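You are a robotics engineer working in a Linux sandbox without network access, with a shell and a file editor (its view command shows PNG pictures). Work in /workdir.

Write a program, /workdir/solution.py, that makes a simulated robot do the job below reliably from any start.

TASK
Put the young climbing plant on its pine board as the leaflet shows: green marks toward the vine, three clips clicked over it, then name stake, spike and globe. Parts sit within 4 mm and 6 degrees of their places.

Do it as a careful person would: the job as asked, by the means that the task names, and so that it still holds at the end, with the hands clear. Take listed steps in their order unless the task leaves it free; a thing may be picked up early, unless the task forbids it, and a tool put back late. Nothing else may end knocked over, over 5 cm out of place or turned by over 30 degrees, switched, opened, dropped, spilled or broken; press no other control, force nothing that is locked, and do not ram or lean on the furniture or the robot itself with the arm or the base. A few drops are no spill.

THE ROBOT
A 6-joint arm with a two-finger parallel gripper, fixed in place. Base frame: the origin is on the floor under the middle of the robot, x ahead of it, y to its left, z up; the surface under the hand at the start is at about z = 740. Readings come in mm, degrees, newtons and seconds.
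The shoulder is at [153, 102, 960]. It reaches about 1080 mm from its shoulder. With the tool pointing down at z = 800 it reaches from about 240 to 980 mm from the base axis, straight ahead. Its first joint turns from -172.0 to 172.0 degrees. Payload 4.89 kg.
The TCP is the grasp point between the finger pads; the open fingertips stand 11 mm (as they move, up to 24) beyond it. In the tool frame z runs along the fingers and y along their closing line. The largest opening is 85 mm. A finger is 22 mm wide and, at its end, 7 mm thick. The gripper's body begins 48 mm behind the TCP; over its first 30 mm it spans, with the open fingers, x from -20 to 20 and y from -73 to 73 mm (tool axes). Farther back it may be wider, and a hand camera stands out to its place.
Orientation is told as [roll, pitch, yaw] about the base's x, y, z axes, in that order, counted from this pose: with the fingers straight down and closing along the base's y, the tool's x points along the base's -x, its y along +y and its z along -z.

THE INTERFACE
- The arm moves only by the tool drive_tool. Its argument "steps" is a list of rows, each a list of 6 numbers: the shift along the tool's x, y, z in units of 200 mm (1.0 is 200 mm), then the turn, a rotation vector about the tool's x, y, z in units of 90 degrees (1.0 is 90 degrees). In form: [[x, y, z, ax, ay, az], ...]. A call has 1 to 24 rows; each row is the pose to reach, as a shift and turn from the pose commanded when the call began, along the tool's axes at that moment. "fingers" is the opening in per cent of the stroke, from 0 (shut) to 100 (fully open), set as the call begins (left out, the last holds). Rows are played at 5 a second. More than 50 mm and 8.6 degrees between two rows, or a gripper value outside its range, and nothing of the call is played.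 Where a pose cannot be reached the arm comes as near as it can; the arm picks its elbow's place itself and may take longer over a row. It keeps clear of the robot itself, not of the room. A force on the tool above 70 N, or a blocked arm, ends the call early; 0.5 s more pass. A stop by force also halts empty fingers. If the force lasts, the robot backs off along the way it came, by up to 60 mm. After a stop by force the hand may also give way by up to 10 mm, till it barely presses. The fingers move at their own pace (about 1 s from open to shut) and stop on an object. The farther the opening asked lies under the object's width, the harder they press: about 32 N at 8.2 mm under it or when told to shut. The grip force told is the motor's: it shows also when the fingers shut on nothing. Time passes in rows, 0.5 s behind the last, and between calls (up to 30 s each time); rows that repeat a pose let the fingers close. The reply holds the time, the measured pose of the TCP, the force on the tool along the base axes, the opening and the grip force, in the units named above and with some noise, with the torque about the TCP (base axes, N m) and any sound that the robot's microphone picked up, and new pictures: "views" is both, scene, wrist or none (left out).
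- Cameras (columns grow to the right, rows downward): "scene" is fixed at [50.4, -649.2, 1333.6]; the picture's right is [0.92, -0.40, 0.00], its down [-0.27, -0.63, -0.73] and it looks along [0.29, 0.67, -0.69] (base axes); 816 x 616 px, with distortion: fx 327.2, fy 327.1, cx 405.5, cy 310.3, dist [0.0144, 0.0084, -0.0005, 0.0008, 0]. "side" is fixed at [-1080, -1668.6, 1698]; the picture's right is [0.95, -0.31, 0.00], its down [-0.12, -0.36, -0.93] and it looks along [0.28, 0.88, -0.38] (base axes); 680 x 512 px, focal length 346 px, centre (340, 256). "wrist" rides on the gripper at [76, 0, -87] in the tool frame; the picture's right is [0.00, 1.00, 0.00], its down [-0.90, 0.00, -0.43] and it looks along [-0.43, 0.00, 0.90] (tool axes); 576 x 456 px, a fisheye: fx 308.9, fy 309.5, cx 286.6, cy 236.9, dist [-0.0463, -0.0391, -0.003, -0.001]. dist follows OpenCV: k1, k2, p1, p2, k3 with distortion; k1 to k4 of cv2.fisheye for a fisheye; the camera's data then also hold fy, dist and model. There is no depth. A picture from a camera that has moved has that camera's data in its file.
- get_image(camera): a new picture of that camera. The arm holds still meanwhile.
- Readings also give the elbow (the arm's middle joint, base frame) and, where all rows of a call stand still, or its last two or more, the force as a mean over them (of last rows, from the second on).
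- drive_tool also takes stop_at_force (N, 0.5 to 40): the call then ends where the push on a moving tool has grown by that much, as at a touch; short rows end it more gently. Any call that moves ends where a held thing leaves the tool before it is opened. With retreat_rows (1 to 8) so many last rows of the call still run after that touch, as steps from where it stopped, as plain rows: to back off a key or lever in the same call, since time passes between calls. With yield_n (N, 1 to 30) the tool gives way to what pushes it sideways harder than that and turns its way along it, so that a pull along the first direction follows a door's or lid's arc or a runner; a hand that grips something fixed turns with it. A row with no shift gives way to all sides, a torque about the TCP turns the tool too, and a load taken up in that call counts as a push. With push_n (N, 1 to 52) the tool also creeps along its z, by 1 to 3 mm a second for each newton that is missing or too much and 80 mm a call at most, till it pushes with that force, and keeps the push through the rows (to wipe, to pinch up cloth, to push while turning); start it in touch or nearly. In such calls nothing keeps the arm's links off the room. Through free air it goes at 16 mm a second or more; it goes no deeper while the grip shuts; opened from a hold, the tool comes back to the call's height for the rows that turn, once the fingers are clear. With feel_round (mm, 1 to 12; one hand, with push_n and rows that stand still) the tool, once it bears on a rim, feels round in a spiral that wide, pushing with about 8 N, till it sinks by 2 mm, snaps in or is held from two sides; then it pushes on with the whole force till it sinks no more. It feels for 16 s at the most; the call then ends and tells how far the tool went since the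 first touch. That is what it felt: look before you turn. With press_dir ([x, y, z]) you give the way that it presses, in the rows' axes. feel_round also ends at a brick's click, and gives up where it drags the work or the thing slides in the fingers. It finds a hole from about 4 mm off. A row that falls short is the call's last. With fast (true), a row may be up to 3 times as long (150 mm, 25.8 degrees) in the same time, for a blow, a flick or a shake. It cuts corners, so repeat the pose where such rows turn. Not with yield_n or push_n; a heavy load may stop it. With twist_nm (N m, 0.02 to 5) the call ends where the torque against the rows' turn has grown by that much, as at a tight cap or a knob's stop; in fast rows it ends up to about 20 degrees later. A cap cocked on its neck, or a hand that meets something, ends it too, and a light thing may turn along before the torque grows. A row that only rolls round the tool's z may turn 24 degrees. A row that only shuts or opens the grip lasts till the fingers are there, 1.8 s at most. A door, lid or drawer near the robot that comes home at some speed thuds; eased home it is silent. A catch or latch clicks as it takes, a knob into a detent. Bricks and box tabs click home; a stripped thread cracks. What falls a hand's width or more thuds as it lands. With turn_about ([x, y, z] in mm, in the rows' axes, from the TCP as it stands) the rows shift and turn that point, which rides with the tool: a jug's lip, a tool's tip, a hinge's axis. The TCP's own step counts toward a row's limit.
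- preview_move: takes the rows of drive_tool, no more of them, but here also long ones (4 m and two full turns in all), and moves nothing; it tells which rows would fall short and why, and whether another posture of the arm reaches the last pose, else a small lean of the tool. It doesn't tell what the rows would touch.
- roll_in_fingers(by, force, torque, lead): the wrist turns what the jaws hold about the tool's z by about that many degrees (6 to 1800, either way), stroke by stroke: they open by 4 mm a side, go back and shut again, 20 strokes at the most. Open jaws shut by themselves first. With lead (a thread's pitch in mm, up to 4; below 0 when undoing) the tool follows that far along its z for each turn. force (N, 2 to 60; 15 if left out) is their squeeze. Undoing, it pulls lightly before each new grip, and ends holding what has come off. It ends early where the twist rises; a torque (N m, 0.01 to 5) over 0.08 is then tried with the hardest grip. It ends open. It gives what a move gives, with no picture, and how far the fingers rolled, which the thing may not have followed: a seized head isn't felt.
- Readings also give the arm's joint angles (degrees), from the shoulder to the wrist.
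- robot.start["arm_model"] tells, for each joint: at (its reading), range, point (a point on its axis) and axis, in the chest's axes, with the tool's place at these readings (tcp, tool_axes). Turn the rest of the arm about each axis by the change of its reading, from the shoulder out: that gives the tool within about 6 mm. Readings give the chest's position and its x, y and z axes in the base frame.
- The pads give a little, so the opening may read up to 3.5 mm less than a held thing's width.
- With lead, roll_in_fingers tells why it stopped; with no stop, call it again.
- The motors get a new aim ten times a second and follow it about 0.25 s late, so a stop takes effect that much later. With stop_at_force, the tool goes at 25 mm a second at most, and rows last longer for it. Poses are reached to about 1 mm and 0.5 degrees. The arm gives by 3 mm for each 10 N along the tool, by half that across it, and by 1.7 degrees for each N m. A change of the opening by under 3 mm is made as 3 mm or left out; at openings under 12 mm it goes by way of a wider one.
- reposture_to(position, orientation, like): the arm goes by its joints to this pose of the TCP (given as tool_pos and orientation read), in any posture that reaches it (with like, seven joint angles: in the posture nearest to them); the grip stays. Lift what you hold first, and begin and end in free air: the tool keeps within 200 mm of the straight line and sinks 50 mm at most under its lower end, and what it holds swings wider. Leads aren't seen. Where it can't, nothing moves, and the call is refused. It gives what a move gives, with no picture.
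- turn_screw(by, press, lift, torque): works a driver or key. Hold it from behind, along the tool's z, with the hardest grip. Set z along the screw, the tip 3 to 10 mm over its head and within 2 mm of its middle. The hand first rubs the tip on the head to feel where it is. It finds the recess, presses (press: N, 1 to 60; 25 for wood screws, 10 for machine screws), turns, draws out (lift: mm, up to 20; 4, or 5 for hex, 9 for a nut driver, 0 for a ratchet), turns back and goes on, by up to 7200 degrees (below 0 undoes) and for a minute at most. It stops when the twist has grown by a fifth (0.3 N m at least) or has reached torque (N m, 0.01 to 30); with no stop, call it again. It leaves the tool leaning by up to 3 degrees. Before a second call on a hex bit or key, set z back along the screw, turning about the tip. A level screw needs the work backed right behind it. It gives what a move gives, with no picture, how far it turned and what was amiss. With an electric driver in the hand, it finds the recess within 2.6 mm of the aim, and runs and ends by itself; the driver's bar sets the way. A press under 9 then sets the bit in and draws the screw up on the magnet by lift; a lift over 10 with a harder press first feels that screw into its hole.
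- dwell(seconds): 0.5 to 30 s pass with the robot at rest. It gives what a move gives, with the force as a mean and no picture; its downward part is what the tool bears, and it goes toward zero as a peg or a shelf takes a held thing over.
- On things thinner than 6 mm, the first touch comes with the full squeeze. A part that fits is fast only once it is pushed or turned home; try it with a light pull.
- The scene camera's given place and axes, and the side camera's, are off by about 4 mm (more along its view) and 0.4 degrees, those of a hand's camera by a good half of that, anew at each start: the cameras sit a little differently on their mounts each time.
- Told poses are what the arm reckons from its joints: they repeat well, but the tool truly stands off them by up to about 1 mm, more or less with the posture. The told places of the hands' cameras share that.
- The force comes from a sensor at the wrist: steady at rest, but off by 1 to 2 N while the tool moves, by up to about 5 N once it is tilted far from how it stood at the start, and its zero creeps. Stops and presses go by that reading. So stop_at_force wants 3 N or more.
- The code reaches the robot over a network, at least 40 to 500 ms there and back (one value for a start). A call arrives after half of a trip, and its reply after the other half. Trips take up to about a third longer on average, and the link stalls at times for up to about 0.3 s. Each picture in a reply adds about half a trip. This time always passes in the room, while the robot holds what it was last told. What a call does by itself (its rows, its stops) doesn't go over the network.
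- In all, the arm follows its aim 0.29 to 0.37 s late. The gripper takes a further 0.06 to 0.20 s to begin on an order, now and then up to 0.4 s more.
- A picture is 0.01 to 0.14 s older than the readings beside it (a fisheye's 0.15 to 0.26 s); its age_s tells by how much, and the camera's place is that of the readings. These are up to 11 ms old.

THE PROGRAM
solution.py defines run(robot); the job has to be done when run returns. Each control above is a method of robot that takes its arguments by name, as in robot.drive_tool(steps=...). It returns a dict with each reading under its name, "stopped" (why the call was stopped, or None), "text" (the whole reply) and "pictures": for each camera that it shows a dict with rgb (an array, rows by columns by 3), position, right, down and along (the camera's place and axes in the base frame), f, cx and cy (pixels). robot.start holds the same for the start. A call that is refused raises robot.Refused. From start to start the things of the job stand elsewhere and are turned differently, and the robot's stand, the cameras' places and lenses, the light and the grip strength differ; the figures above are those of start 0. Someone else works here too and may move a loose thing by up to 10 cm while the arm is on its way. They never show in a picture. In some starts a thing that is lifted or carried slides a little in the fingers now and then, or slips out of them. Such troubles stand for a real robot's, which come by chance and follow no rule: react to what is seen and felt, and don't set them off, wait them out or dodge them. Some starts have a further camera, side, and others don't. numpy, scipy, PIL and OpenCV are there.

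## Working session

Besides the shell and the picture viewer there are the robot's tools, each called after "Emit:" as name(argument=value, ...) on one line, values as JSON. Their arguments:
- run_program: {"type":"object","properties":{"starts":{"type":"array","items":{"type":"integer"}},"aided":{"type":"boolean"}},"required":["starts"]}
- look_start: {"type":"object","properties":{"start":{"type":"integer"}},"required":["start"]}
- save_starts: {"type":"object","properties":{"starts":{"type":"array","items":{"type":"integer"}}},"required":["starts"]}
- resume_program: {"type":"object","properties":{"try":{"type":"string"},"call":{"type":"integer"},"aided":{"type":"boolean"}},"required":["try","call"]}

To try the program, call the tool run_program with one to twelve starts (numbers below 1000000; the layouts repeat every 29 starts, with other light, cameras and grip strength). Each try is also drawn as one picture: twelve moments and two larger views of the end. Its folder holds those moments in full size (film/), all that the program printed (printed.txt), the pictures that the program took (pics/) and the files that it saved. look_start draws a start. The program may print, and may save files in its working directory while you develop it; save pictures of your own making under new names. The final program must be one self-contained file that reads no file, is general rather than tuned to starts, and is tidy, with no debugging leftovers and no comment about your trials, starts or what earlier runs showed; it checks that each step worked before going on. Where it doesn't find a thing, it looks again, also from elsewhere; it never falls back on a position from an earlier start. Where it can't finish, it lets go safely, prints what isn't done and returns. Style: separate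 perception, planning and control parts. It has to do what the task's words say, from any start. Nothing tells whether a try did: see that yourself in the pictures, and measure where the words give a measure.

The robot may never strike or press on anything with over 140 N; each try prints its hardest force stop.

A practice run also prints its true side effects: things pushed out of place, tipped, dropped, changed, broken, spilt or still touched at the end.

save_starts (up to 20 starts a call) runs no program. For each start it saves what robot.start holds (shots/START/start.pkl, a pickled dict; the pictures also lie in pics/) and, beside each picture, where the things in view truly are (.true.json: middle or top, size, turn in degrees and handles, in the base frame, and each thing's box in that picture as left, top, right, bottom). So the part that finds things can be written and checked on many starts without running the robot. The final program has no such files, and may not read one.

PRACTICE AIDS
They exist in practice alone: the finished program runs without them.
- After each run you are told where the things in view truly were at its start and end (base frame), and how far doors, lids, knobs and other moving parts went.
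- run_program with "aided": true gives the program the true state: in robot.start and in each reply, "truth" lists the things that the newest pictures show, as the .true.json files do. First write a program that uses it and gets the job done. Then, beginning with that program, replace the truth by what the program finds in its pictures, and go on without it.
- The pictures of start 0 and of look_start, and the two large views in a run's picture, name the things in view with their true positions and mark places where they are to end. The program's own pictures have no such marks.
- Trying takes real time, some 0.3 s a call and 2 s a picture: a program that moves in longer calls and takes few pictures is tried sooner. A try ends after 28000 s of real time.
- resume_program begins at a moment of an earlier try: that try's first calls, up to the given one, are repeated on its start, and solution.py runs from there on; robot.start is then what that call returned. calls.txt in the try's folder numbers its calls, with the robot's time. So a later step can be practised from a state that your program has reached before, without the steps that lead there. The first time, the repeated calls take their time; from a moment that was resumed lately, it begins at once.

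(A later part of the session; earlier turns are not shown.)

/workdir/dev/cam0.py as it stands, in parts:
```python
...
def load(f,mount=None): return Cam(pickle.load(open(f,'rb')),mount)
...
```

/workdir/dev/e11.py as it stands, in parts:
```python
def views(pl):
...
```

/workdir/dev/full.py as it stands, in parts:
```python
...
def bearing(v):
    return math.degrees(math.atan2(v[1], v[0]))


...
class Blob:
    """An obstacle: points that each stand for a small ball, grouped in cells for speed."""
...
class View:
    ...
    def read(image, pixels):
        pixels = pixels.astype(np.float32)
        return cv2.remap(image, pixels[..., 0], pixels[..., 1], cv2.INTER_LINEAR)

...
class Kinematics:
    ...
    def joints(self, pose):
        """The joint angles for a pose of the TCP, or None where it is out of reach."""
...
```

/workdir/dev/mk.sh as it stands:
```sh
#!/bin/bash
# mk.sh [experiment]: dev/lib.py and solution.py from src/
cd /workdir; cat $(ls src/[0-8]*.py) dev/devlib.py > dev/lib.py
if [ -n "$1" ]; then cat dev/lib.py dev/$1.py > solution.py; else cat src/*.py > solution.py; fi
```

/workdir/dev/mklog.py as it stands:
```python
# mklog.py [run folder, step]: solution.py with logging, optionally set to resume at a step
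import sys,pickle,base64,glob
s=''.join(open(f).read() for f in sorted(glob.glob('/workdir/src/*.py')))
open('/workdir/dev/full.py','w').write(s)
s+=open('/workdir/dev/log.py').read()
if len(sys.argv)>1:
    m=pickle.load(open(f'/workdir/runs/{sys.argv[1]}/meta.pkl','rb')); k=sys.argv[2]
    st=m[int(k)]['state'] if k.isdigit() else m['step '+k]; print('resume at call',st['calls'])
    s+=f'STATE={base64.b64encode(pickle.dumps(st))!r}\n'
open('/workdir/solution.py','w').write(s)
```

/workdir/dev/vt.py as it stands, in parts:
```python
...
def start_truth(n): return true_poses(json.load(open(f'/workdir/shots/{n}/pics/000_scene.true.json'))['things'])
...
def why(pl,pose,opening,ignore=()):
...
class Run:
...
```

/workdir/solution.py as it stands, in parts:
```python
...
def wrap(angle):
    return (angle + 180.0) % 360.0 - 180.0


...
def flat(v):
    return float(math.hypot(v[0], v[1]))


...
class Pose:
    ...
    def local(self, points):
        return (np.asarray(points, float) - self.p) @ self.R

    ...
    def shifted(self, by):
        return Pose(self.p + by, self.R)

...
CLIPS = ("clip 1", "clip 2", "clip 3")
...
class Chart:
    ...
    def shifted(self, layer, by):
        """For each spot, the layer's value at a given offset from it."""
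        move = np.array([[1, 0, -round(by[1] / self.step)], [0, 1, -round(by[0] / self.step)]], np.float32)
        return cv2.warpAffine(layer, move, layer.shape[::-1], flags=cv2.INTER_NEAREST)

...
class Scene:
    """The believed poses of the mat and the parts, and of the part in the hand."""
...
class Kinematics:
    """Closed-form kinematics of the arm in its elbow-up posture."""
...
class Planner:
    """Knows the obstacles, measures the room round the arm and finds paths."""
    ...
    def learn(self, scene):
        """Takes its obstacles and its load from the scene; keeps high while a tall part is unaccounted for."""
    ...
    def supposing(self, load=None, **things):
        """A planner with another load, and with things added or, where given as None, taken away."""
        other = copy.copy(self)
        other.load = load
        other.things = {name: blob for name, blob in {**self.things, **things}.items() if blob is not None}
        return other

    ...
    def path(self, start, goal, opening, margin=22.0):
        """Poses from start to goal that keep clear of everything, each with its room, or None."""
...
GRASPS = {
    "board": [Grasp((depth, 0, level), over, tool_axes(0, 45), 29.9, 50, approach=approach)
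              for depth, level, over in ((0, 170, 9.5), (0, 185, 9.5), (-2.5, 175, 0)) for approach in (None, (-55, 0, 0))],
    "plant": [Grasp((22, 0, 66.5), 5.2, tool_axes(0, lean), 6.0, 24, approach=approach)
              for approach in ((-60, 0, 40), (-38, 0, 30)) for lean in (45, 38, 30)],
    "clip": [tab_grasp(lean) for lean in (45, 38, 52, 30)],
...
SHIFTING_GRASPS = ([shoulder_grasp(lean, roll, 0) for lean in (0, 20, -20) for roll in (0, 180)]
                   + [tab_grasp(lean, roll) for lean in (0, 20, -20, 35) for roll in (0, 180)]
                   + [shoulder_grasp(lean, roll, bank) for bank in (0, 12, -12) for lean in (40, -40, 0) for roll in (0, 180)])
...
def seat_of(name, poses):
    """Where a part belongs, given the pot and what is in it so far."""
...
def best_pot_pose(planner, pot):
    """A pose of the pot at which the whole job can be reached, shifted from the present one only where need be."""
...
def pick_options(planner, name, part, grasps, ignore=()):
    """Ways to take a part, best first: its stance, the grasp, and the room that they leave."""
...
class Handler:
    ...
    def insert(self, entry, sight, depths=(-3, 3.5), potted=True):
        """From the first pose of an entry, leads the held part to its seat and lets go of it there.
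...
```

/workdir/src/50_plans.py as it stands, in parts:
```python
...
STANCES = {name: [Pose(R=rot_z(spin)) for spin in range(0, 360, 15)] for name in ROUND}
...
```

Emit:
resume_program(try="031_start0", call=264, aided=true)

```text
start 0: the program ran to its end; ended at 740 s after 99 calls; force stops 0; side effects: none; picture: runs/032_start0/film.png
truly, at the start (base frame, mm): filled nursery pot middle [581.0, -280.0, 811.0], turned -91.0 degrees; notched pine board middle [431.0, -66.0, 767.0], turned -1.0 degrees; young climbing plant middle [580.0, -30.0, 918.0], turned -91.0 degrees; white name stake middle [435.0, -627.0, 797.0], turned -91.0 degrees; clay watering spike middle [668.0, -480.0, 788.0], turned 149.0 degrees; blue watering globe middle [529.0, -553.0, 797.0], turned -31.0 degrees; green vine clip middle [478.0, -397.0, 756.0], turned -158.0 degrees; green vine clip middle [482.0, -483.0, 756.0], turned -44.0 degrees; green vine clip middle [366.0, -449.0, 754.0], turned -92.0 degrees; staking kit board middle [536.0, -279.0, 761.0], turned -91.0 degrees; staking leaflet middle [905.0, -414.0, 873.0], turned -104.0 degrees
truly, at the end (base frame, mm): filled nursery pot middle [581.0, -282.0, 811.0], turned -34.0 degrees; notched pine board middle [598.0, -257.0, 979.0], turned -34.0 degrees; young climbing plant middle [577.0, -289.0, 980.0], turned -33.0 degrees; white name stake middle [523.0, -283.0, 868.0], turned -34.0 degrees; clay watering spike middle [604.0, -330.0, 843.0], turned -146.0 degrees; blue watering globe middle [605.0, -330.0, 892.0], turned 69.0 degrees; green vine clip middle [591.0, -267.0, 994.0], turned -34.0 degrees; green vine clip middle [591.0, -267.0, 924.0], turned -34.0 degrees;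 green vine clip middle [591.0, -267.0, 1064.0], turned -34.0 degrees
truly, parts that move: mailer left front ear turns from 90 (shut) to 0 (open) degrees: -0 at the start, -0 to -0 on the way, -0 at the end; mailer front wall turns from 90 (shut) to 0 (open) degrees: 0 at the start, 0 to 0 on the way, 0 at the end; mailer left inner wall turns from 90 (shut) to 0 (open) degrees: 0 at the start, 0 to 0 on the way, 0 at the end; mailer left outer wall turns from 90 (shut) to 0 (open) degrees: -0 at the start, -0 to -0 on the way, -0 at the end; mailer right front ear turns from 90 (shut) to 0 (open) degrees: -0 at the start, -0 to -0 on the way, -0 at the end; mailer right inner wall turns from 90 (shut) to 0 (open) degrees: 0 at the start, 0 to 0 on the way, 0 at the end; mailer right outer wall turns from 90 (shut) to 0 (open) degrees: -0 at the start, -0 to -0 on the way, -0 at the end
ove line<insert<seat F [-0.4 -3.9 -2.5] w 28.8 g 15.5 p [597.5, -336.8, 929.6] 
[328 676s]  move line<insert<seat F [-0.7 -4.3 -2.6] w 28.8 g 15.4 p [597.1, -336.6, 902.4] 
[329 679s]  move grip<release<insert F [-0.8 -4.3 -2.3] w 38.4 g 0.0 p [597.1, -336.6, 902.4] 
[331 681s] track pot ok 0.77/105 e[-0.5  0.8  0.9] y1.4 t0/0 sits<seat
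[331 681s] track spike ok 0.91/84 e[-2.5 -1.9  0.2] y0.0 t1/0 sits<seat
[331 681s] SITS spike True [2. 1.]
[331 681s] ===== globe cpu 12
[332 684s]  move travel<look_at<locate F [ 0.  -0.8 -0.9] w 85.1 g 0.0 p [490.4, -548.7, 903.8] 
[333 684s] track globe ok 0.96/137 e[-0.7  0.2  0.9] y0.0 t0/0 locate<take
[333 684s] PICK globe 0 tilt 0 room 36
[334 688s]  move grip<travel<pick F [ 0.  -0.8 -0.7] w 66.5 g 0.2 p [490.5, -548.6, 903.9] 
[337 695s] track globe ok 0.97/181 e[-0.5  0.2 -0. ] y0.0 t0/0 pick<pick
[341 702s]  move line<pick<pick F [-2.2  1.  -2.2] w 66.5 g 0.0 p [524.1, -543.6, 826.6] 
[342 705s]  move grip<pick<pick F [-2.3  0.8 -2.5] w 47.6 g 12.2 p [524.1, -543.4, 826.6] 
[344 707s] weigh globe ok 0.81/247 e[-0.6  0.2  0.3] y0.0 t2/0 d [-1.3 -0.5 -0.2 -0.3  1.8  0.2] pick<pick
[345 712s]  move travel<seat F [-1.6 -5.2 -5.1] w 47.6 g 12.3 p [557.5, -364.2, 993.6] 
[346 712s] weigh globe ok 0.89/250 e[-0.6 -0.3 -0.1] y0.0 t1/2 d [-1.7 -0.1 -0.6 -0.2  2.4  0.3] insert<seat
[346 712s] track pot ok 0.86/101 e[-0.4  0.6  0.9] y1.3 t0/0 sight_seat<insert
[346 712s] track spike ok 0.91/81 e[-2.4 -2.1  0.4] y0.0 t1/0 sight_seat<insert
[353 721s] weigh globe ok 0.85/250 e[-0.8 -0.8 -0.4] y0.0 t12/15 d [-1.7 -0.1 -0.6 -0.2  2.4  0.3] insert<seat
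[353 721s] track pot ok 0.98/67 e[-0.1  1.1  0.8] y1.1 t0/0 sight_seat<insert
[353 721s] track spike ok 0.95/98 e[-2.2 -1.5 -0.5] y0.0 t1/0 sight_seat<insert
[357 727s]  move line<insert<seat F [-1.9 -5.4 -5.9] w 47.6 g 11.8 p [583.2, -344.9, 947.5] 
[358 729s]  move line<insert<seat F [-1.3 -5.2 -5.2] w 47.6 g 12.7 p [593.4, -338.3, 944.9] 
[359 731s]  move line<insert<seat F [-1.2 -5.2 -3.6] w 47.6 g 12.1 p [593.4, -338.3, 921.5] stopped in row 8: the force on the tool changed by as much as was aske
[360 733s]  move grip<release<insert F [-1.6 -5.2 -4.2] w 56.8 g 0.2 p [593.4, -338.3, 921.5] 
[362 735s] track pot ok 0.98/52 e[0.2 2.6 0.7] y2.1 t0/0 sits<seat
[362 735s] track globe ok 0.87/118 e[ 0.7  0.9 -0.1] y0.0 t3/0 sits<seat
[362 735s] SITS globe True [1.4 2.6]
[363 740s]  move travel<withdraw F [ 0.2 -0.7 -0.9] w 56.8 g 0.1 p [397.6, -269.3, 1260.1] 
[363 740s] END cpu 16
```

```bash
cd /workdir; cut -c1-170 runs/032_start0/printed.txt | head -48
```

```text
[264 0s] ===== stake cpu 2
[267 574s] track stake ok 0.88/152 e[-1.1  1.1  0.6] y-0.1 t5/5 locate<take
[269 579s] track stake ok 0.79/152 e[-0.4  0.4  0. ] y-0.7 t5/5 locate<take
[269 579s] PICK stake 1 tilt 0 room 47
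[270 583s]  move grip<travel<pick F [-0.3 -2.  -0.9] w 59.1 g 0.0 p [405.8, -646.9, 874.3] 
[272 587s] track stake ok 0.9/147 e[-0.3  0.3 -0.2] y-0.5 t5/5 pick<pick
[276 593s]  move line<pick<pick F [-1.6 -4.  -2.7] w 59.1 g 0.1 p [420.1, -626.8, 838.5] 
[277 595s]  move grip<pick<pick F [-1.5 -4.  -2.6] w 46.0 g 18.4 p [420.0, -626.8, 838.7] 
[279 597s] weigh stake ok 0.87/217 e[ 0.8  0.1 -0.6] y-0.4 t5/5 d [ 1.6  1.   0.   0.5 -0.7 -0.2] pick<pick
[281 601s] weigh stake ok 0.93/216 e[-0.3  1.  -0.6] y-0.3 t0/1 d [ 1.6  1.   0.   0.5 -0.7 -0.2] insert<seat
[281 601s] track pot ok 0.87/177 e[0.1 1.1 0.9] y0.7 t0/0 sight_seat<insert
[288 609s] weigh stake ok 0.92/217 e[ 0.1  1.1 -0.6] y-0.2 t0/0 d [ 1.6  1.   0.   0.5 -0.7 -0.2] insert<seat
[288 609s] track pot ok 0.88/195 e[0.  1.1 0.9] y0.7 t0/0 sight_seat<insert
[292 615s]  move line<insert<seat F [-0.8 -3.8 -2.8] w 46.0 g 18.6 p [518.7, -288.9, 937.5] 
[293 617s]  move line<insert<seat F [ 0.6 -2.  -1.8] w 46.0 g 18.4 p [517.3, -292.5, 924.3] 
[294 619s]  move line<insert<seat F [-0.7 -3.2 -2.2] w 46.0 g 18.9 p [516.9, -293.0, 910.7] stopped in row 6: the force on the tool changed by as much as was aske
[295 621s]  move grip<release<insert F [-1.2 -3.9 -2.5] w 53.1 g 0.0 p [516.9, -293.0, 910.7] 
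[297 623s] track pot ok 0.86/132 e[0.1 1.1 0.7] y0.7 t0/0 sits<seat
[297 623s] track stake ok 0.95/118 e[-1.2 -1.1 -0.1] y1.3 t3/4 sits<seat
[297 623s] SITS stake True [3.1 3. ]
[297 623s] ===== spike cpu 6
[298 627s]  move travel<look_at<locate F [-0.5 -0.7 -0.7] w 85.1 g 0.1 p [636.0, -482.9, 885.7] 
[299 627s] track spike ok 0.96/149 e[-1.  -0.5  0. ] y0.0 t0/0 locate<take
[299 627s] PICK spike 0 tilt 0 room 18
[300 631s]  move grip<travel<pick F [-0.6 -1.  -0.7] w 48.1 g 0.1 p [636.0, -482.8, 885.8] 
[302 634s] track spike ok 0.95/175 e[-0.5 -0.4 -0.4] y0.0 t0/0 pick<pick
[302 634s] PICK FAILED
[304 638s] track spike ok 0.99/147 e[-1.1 -0.6  0.2] y0.0 t0/0 locate<take
[304 638s] PICK spike 0 tilt 0 room 33
[305 642s]  move grip<travel<pick F [ 0.  -1.2 -1. ] w 48.1 g 0.1 p [635.7, -483.4, 885.8] 
[307 645s] track spike ok 0.97/177 e[-0.5 -0.4 -0.7] y0.0 t0/0 pick<pick
[311 651s]  move line<pick<pick F [-1.1 -1.7 -1.9] w 48.1 g 0.0 p [657.7, -473.8, 832.1] 
[312 653s]  move grip<pick<pick F [-1.2 -2.   0.9] w 28.8 g 15.5 p [657.6, -473.7, 832.1] 
[314 656s] weigh spike ok 0.9/195 e[-1.7 -0.4 -0.5] y0.0 t1/0 d [-0.2 -0.7 -0.  -0.2 -0.8 -0.7] pick<pick
[316 660s] weigh spike ok 0.81/200 e[-2.9 -1.9 -0.4] y0.0 t0/1 d [-1.8  0.1 -0.4  0.2 -0.6 -0.8] insert<seat
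[316 660s] track pot ok 0.82/132 e[-0.4  0.7  0.9] y0.7 t0/0 sight_seat<insert
[323 668s] weigh spike ok 0.86/204 e[-1.2 -1.3 -0.7] y0.0 t1/1 d [-0.2 -0.3 -0.  -0.1 -1.9 -1. ] insert<seat
[323 668s] track pot ok 0.87/145 e[-0.2  0.6  1.1] y0.7 t0/0 sight_seat<insert
[327 674s]  move line<insert<seat F [-0.4 -3.9 -2.5] w 28.8 g 15.5 p [597.5, -336.8, 929.6] 
[328 676s]  move line<insert<seat F [-0.7 -4.3 -2.6] w 28.8 g 15.4 p [597.1, -336.6, 902.4] 
[329 679s]  move grip<release<insert F [-0.8 -4.3 -2.3] w 38.4 g 0.0 p [597.1, -336.6, 902.4] 
[331 681s] track pot ok 0.77/105 e[-0.5  0.8  0.9] y1.4 t0/0 sits<seat
[331 681s] track spike ok 0.91/84 e[-2.5 -1.9  0.2] y0.0 t1/0 sits<seat
[331 681s] SITS spike True [2. 1.]
[331 681s] ===== globe cpu 12
[332 684s]  move travel<look_at<locate F [ 0.  -0.8 -0.9] w 85.1 g 0.0 p [490.4, -548.7, 903.8] 
[333 684s] track globe ok 0.96/137 e[-0.7  0.2  0.9] y0.0 t0/0 locate<take
[333 684s] PICK globe 0 tilt 0 room 36
```

View /workdir/runs/032_start0/film.png

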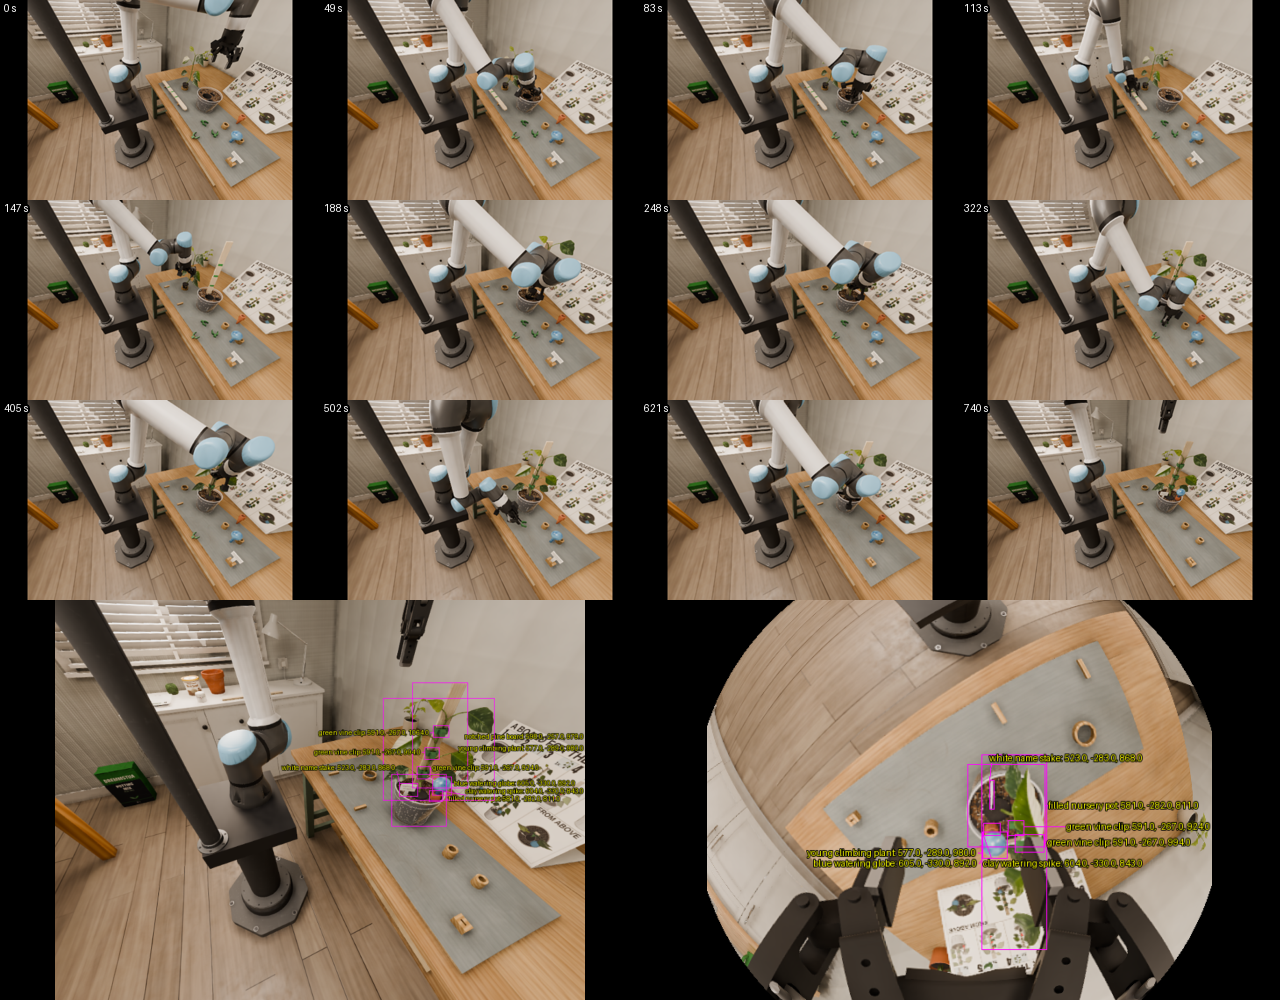

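```bash
cd /workdir
dev/mk.sh; cat > dev/t29.py <<'EOF'
import sys; sys.path.insert(0,'/workdir/dev')
from vt import *
def world(n,built=True):
    st=pickle.load(open(f'/workdir/shots/{n}/start.pkl','rb')); W=start_truth(n); c=Scene(); c.mat=W.pop('mat')
    c.poses={('clip '+str(int(k[4])+1) if k.startswith('clip') else k):v for k,v in W.items()}; pl=Planner(Kinematics(st)); pl.learn(c)
    if built:
        c.poses['pot']=best_pot_pose(pl,c.poses['pot'])
        for k in('board','plant'): c.poses[k]=seat_of(k,c.poses); c.potted.append(k)
        pl.learn(c)
    return c,pl
if __name__=='__main__':
  for n in map(int,sys.argv[1:]):
    c,pl=world(n); print('==',n,'mat',c.mat.p[:2],round(c.mat.yaw),'pot',c.mat.local(c.poses['pot'].p)[:2],round(flat(c.poses['pot'].p)))
    for k in CLIPS:
        P=c.poses[k]; o=pick_options(pl,k,P,GRASPS['clip']); s=pick_options(pl,k,P,SHIFTING_GRASPS)
        print(k,c.mat.local(P.p),'r',round(flat(P.p)),'yaw',round(wrap(P.yaw-c.mat.yaw)),'tilt',round(P.tilt),len(o),len(s))
        if not o and not s:
            for i in (0,2,4,6,7,8,10,14,16):
                g=SHIFTING_GRASPS[i]; print('     ',i,[why(pl.supposing(**{k:None}),t,g.spread) for t in(P@g.pose,P@g.standoff,(P@g.pose).shifted(50*Z))])
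EOF
python3 dev/t29.py 8 20 21 24
```

```text
== 8 mat [680.92 -78.5 ] 47 pot [ 66.84 -22.55] 744
clip 1 [-150.26  142.81    7.  ] r 483 yaw 141 tilt 0 0 16
clip 2 [ -79.32 -236.79    7.  ] r 854 yaw 122 tilt 0 0 20
clip 3 [  99.28 -167.32    7.  ] r 879 yaw 139 tilt 0 0 0Traceback (most recent call last):
  File "/workdir/dev/t29.py", line 19, in <module>
    g=SHIFTING_GRASPS[i]; print('     ',i,[why(pl.supposing(**{k:None}),t,g.spread) for t in(P@g.pose,P@g.standoff,(P@g.pose).shifted(50*Z))])
                                           ~~~^^^^^^^^^^^^^^^^^^^^^^^^^^^^^^^^^^^^^
  File "/workdir/dev/vt.py", line 42, in why
    o.things={}; out['base']=o.room(pose,opening,ignore); o.mat=None; o.floor=749.01; out['self']=o.room(pose,opening,ignore); o.mat=pl.mat; o.floor=pl.floor
                             ~~~~~~^^^^^^^^^^^^^^^^^^^^^
  File "/workdir/dev/lib.py", line 1146, in room
    from_arm = links.gaps(centres)[:, 1:].min(axis=1) - reaches
               ~~~~~~~~~~^^^^^^^^^
  File "/workdir/dev/lib.py", line 994, in gaps
    along = points @ self.runs.T - np.sum(self.starts * self.runs, axis=1)
            ~~~~~~~^~~~~~~~~~~~~
ValueError: matmul: Input operand 1 has a mismatch in its core dimension 0, with gufunc signature (n?,k),(k,m?)->(n?,m?) (size 3 is different from 0)
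```

```bash
cd /workdir && python3 - <<'EOF'
s=open('dev/vt.py').read()
s=s.replace("o.things={}; out['base']","o.things={'x':Blob([(9e3,0,0)],1)}; out['base']")
open('dev/vt.py','w').write(s)
EOF
python3 dev/t29.py 8 20 21 24
```

```text
== 8 mat [680.92 -78.5 ] 47 pot [ 66.84 -22.55] 744
clip 1 [-150.26  142.81    7.  ] r 483 yaw 141 tilt 0 0 16
clip 2 [ -79.32 -236.79    7.  ] r 854 yaw 122 tilt 0 0 20
clip 3 [  99.28 -167.32    7.  ] r 879 yaw 139 tilt 0 0 0
      0 ['base:4 self:4 holder 4:-1', 'board:14 plant:3', 'board:14 plant:6']
      2 ['base:4 self:4', 'kin None', 'plant:0']
      4 ['base:4 self:4 pot:-6 plant:-7 holder 4:-6', 'pot:-9 plant:-22', 'pot:3 plant:-34']
      6 ['base:2 self:2', 'plant:-5', 'plant:-1']
      7 ['base:2 self:2', 'plant:-5', 'plant:-1']
      8 ['kin None', 'kin None', 'kin None']
      10 ['base:2 self:2 pot:1', 'pot:12 plant:-30', 'pot:11 plant:-35']
      14 ['kin None', 'kin None', 'kin None']
      16 ['base:3 self:3 pot:-24 plant:-12 spike:2 holder 4:-8', 'pot:-16 plant:-7', 'pot:-9 plant:1']
== 20 mat [ 734.57 -128.42] 45 pot [46.56  0.7 ] 773
clip 1 [ -26.98 -139.31    7.  ] r 850 yaw -23 tilt 0 3 22
clip 2 [  29.59 -105.37    7.  ] r 850 yaw -19 tilt 0 0 0
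      0 ['base:4 self:4 pot:-11 plant:-16', 'pot:-8 plant:5', 'pot:-10 plant:2']
      2 ['base:4 self:4 pot:-11 plant:-0', 'pot:-7 plant:10', 'pot:-12 plant:6']
      4 ['base:4 self:4 pot:-8 board:-14 plant:-22', 'pot:-5 board:-6 plant:-45', 'pot:-9 board:-14 plant:-43']
      6 ['base:2 self:2 pot:-12 plant:-11', 'pot:-9', 'pot:-8 plant:11']
      7 ['base:2 self:2 pot:-12 plant:-11', 'pot:-9', 'pot:-8 plant:11']
      8 ['base:2 self:2 pot:-8', 'pot:-9', 'pot:-4 plant:15']
      10 ['base:2 self:2 pot:-9 board:-8 plant:-12', 'pot:-9 board:-14 plant:-45', 'pot:-8 board:-8 plant:-34']
      14 ['base:3 self:3 pot:-7 clip 1:2', 'pot:-7 spike:1', 'pot:-12 plant:7']
      16 ['kin None', 'kin None', 'kin None']
clip 3 [-123.14 -229.82    7.  ] r 894 yaw 151 tilt 0 0 20
== 21 mat [ 795.57 -116.42] 45 pot [45.15 -0.72] 832
clip 1 [ 108.79 -118.1     7.  ] r 964 yaw -99 tilt 0 0 0
      0 ['base:4 self:4 pot:-8 board:-18 plant:-22', 'board:-18 plant:-44', 'board:-18 plant:-37']
      2 ['base:4 self:4 pot:-11 board:-36 plant:-41', 'pot:-8 board:-22 plant:-42', 'pot:-2 board:-36 plant:-34']
      4 ['kin None', 'kin None', 'kin None']
      6 ['base:2 self:2 pot:-12 board:-33 plant:-40', 'pot:3 board:-33 plant:-44', 'pot:1 board:-33 plant:-41']
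      7 ['base:2 self:2 pot:-7 board:-33 plant:-40', 'pot:3 board:-33 plant:-44', 'pot:1 board:-33 plant:-41']
      8 ['base:2 self:2 pot:-20 board:-21 plant:-26', 'pot:-9 board:-7 plant:-43', 'pot:-9 board:-21 plant:-41']
      10 ['kin None', 'kin None', 'kin None']
      14 ['base:3 self:3 pot:-27 board:-1 plant:-44', 'pot:-17 board:1 plant:-38', 'pot:-13 board:-1 plant:-33']
      16 ['kin None', 'kin None', 'kin None']
clip 2 [-144.36 -337.3     7.  ] r 1038 yaw 28 tilt 0 0 0
      0 ['kin None', 'kin None', 'kin None']
      2 ['kin None', 'kin None', 'kin None']
      4 ['kin None', 'kin None', 'kin None']
      6 ['kin None', 'kin None', 'kin None']
      7 ['kin None', 'kin None', 'kin None']
      8 ['kin None', 'kin None', 'kin None']
      10 ['kin None', 'kin None', 'kin None']
      14 ['kin None', 'kin None', 'kin None']
      16 ['kin None', 'kin None', 'kin None']
clip 3 [ -54.55 -124.46    7.  ] r 879 yaw -171 tilt 0 0 19
== 24 mat [660.92 -69.5 ] 47 pot [ 55.58 -20.74] 715
clip 1 [  44.61 -152.67    7.  ] r 815 yaw 62 tilt 0 0 0
      0 ['base:4 self:4 pot:-7 plant:-25', 'plant:4', 'plant:-5']
      2 ['base:4 self:4 globe:-5 holder 4:2', '', '']
      4 ['base:4 self:4 pot:-25 board:-44 plant:-41', 'pot:-9 board:-45 plant:-44', 'pot:-1 board:-42 plant:-47']
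      6 ['base:2 self:2 plant:-5 holder 4:-10', '', 'plant:12']
      7 ['base:2 self:2 pot:-13 plant:-5 holder 4:-10', '', 'plant:12']
      8 ['base:2 self:2 holder 4:-8', 'globe:11', '']
      10 ['base:2 self:2 pot:-15 board:-25 plant:-21 holder 4:-6', 'pot:8 board:-38 plant:-47', 'pot:7 board:-25 plant:-38']
      14 ['base:3 self:3 globe:-13 holder 4:-5', 'globe:-5', 'globe:11']
      16 ['base:3 self:3 pot:-27 board:-12 plant:-44', 'pot:-13 board:-5 plant:-27', 'pot:-16 board:-12 plant:-47']
clip 2 [-119.16 -405.2     7.  ] r 977 yaw -143 tilt 0 0 2
clip 3 [-153.99 -125.92    7.  ] r 701 yaw -24 tilt 0 4 29
```

```bash
cd /workdir && cat > dev/t30.py <<'EOF'
import sys; sys.path.insert(0,'/workdir/dev')
from t29 import *
c,pl=world(14); P=c.poses['spike']; print('14 spike',c.mat.local(P.p),P.p,flat(P.p),'axis',wrap(bearing(P.R[:,2])-bearing(P.p)),P.tilt,c.mat.yaw,c.mat.p)
for st in STANCES['spike']:
    g=GRASPS['spike'][0]; t=P@st@g.pose
    if t.R[2,2]<-0.55: print(round(st.yaw),t.R[:,2],[why(pl.supposing(spike=None),x,g.spread) for x in (t,P@st@g.standoff)])
c,pl=world(15,False); c.poses['pot']=best_pot_pose(pl,c.poses['pot']); pl.learn(c); P=c.poses['board']; print('15 board',P((0,0,170)),flat(P((0,0,170))),wrap(bearing(-P.R[:,2])-bearing(P((0,0,170)))))
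for g in GRASPS['board']: print([why(pl.supposing(board=None),x,g.spread) for x in (P@g.pose,P@g.standoff,(P@g.pose).shifted(50*Z))])
for n in (13,20,21):
  c,pl=world(n); P=c.poses['stake']; print(n,'stake',flat(P.p),wrap(P.yaw-bearing(P.p)))
  for st,g,r in pick_options(pl.supposing(spike=None),'stake',P,GRASPS['stake'])[:3]: print('   ',st.tilt,GRASPS['stake'].index(g),r,pl.kin.joints(P@st@g.pose))
EOF
python3 dev/t30.py
```

```text
14 spike [ -81.69 -418.47   -0.43] [ 447.31 -678.47  748.57] 812.6555792975176 axis -29.396176829143997 82.0 0.0 [ 529. -260.  749.]
0 [-0.04  0.6  -0.8 ] ['kin None', 'kin None']
15 [ 0.14  0.62 -0.77] ['kin None', 'kin None']
30 [ 0.31  0.64 -0.7 ] ['kin None', 'kin None']
45 [ 0.45  0.66 -0.59] ['kin None', 'kin None']
-45 [-0.54  0.59 -0.59] ['kin None', 'kin None']
-30 [-0.4   0.59 -0.7 ] ['kin None', 'kin None']
-15 [-0.22  0.59 -0.77] ['kin None', 'kin None']
15 board [424.21  27.79 767.  ] 425.12227421343414 -48.747632267080746
['base:5 self:5', 'kin [  13.   28.  159.  214.  127. -131.]', 'kin [   5.   28.  157.  218.  123. -140.]']
['base:5 self:5', 'kin [   5.   26.  157.  216.  123. -140.]', 'kin [   5.   28.  157.  218.  123. -140.]']
['base:5 self:5', 'kin [  17.   27.  159.  211.  128. -127.]', 'kin [   8.   27.  158.  216.  124. -137.]']
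['base:5 self:5', 'kin [   8.   26.  158.  215.  124. -137.]', 'kin [   8.   27.  158.  216.  124. -137.]']
['base:15 self:15', 'kin [  16.   24.  159.  209.  128. -128.]', 'kin [   7.   24.  158.  214.  124. -138.]']
['base:15 self:15', 'kin [   7.   23.  158.  212.  124. -138.]', 'kin [   7.   24.  158.  214.  124. -138.]']
13 stake 1016.1358176936782 69.9094062634359
    0.0 0 46.40427095062274 [-48.43  80.33  16.72  93.59  35.07 -94.23]
    0.0 2 40.50685775292118 [-49.84  81.81  18.16  91.8   25.27 -99.02]
    6.000000000000026 0 44.761926720692465 [-48.49  73.87  31.86 108.17  34.82 -94.33]
20 stake 1018.0 70.60853213057351
    6.000000000000026 0 44.691072561895375 [-48.13  74.75  29.77 106.04  34.79 -95.46]
    0.0 2 40.50685775292118 [ -49.46   83.89   13.47   87.9    25.37 -100.46]
    6.000000000000026 1 45.28794180844646 [-46.29  72.93  29.26 106.9   44.88 -91.82]
21 stake 1067.440396462491 68.75539013127982
    6.000000000000026 6 40.847079901218386 [-44.8   80.61  22.89 123.69  36.29 -72.59]
    6.000000000000026 7 39.94889699789301 [-42.99  79.54  19.36 116.59  46.44 -73.33]
    6.000000000000026 8 36.050860490261016 [-46.21  84.66  21.21 130.1   26.29 -69.8 ]
```

```bash
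cd /workdir && wc -l src/* dev/*.py
```

```text
   200 src/10_geometry.py
   136 src/20_parts.py
   290 src/30_vision.py
   137 src/35_search.py
   157 src/37_scene.py
   163 src/40_arm.py
   196 src/45_world.py
   281 src/50_plans.py
    88 src/60_control.py
   218 src/70_handling.py
   182 src/90_job.py
    65 dev/base.py
    36 dev/cal1.py
    38 dev/cam0.py
    33 dev/carve.py
    32 dev/col.py
    68 dev/devlib.py
    22 dev/e1.py
    20 dev/e10.py
    25 dev/e11.py
    18 dev/e12.py
    28 dev/e13.py
    33 dev/e14.py
    33 dev/e15.py
    37 dev/e16.py
    36 dev/e17.py
    18 dev/e18.py
    25 dev/e19.py
    17 dev/e2.py
    17 dev/e20.py
    28 dev/e21.py
    20 dev/e3.py
    19 dev/e4.py
    23 dev/e5.py
     9 dev/e6.py
    16 dev/e7.py
    23 dev/e8.py
    11 dev/e9.py
    57 dev/fake.py
    57 dev/fake2.py
  2048 dev/full.py
    40 dev/g3.py
  1934 dev/lib.py
    84 dev/log.py
     7 dev/ls.py
    17 dev/ls2.py
    16 dev/m.py
    19 dev/meas.py
    22 dev/meas2.py
     9 dev/meas3.py
    12 dev/meas4.py
    10 dev/mklog.py
    68 dev/pinch.py
    80 dev/pinch2.py
    12 dev/pinch3.py
     4 dev/pp.py
    11 dev/t1.py
    13 dev/t10.py
    14 dev/t11.py
    17 dev/t12.py
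    16 dev/t13.py
     7 dev/t14.py
    11 dev/t15.py
    10 dev/t16.py
    19 dev/t17.py
    17 dev/t2.py
     6 dev/t20.py
     8 dev/t21.py
    15 dev/t22.py
    29 dev/t23.py
    11 dev/t24.py
    17 dev/t25.py
    23 dev/t26.py
    11 dev/t27.py
     7 dev/t28.py
    19 dev/t29.py
    20 dev/t3.py
    11 dev/t30.py
    50 dev/t4.py
    10 dev/t5.py
    35 dev/t6.py
    20 dev/t7.py
    11 dev/t8.py
    10 dev/t9.py
    72 dev/vt.py
  7814 total
```

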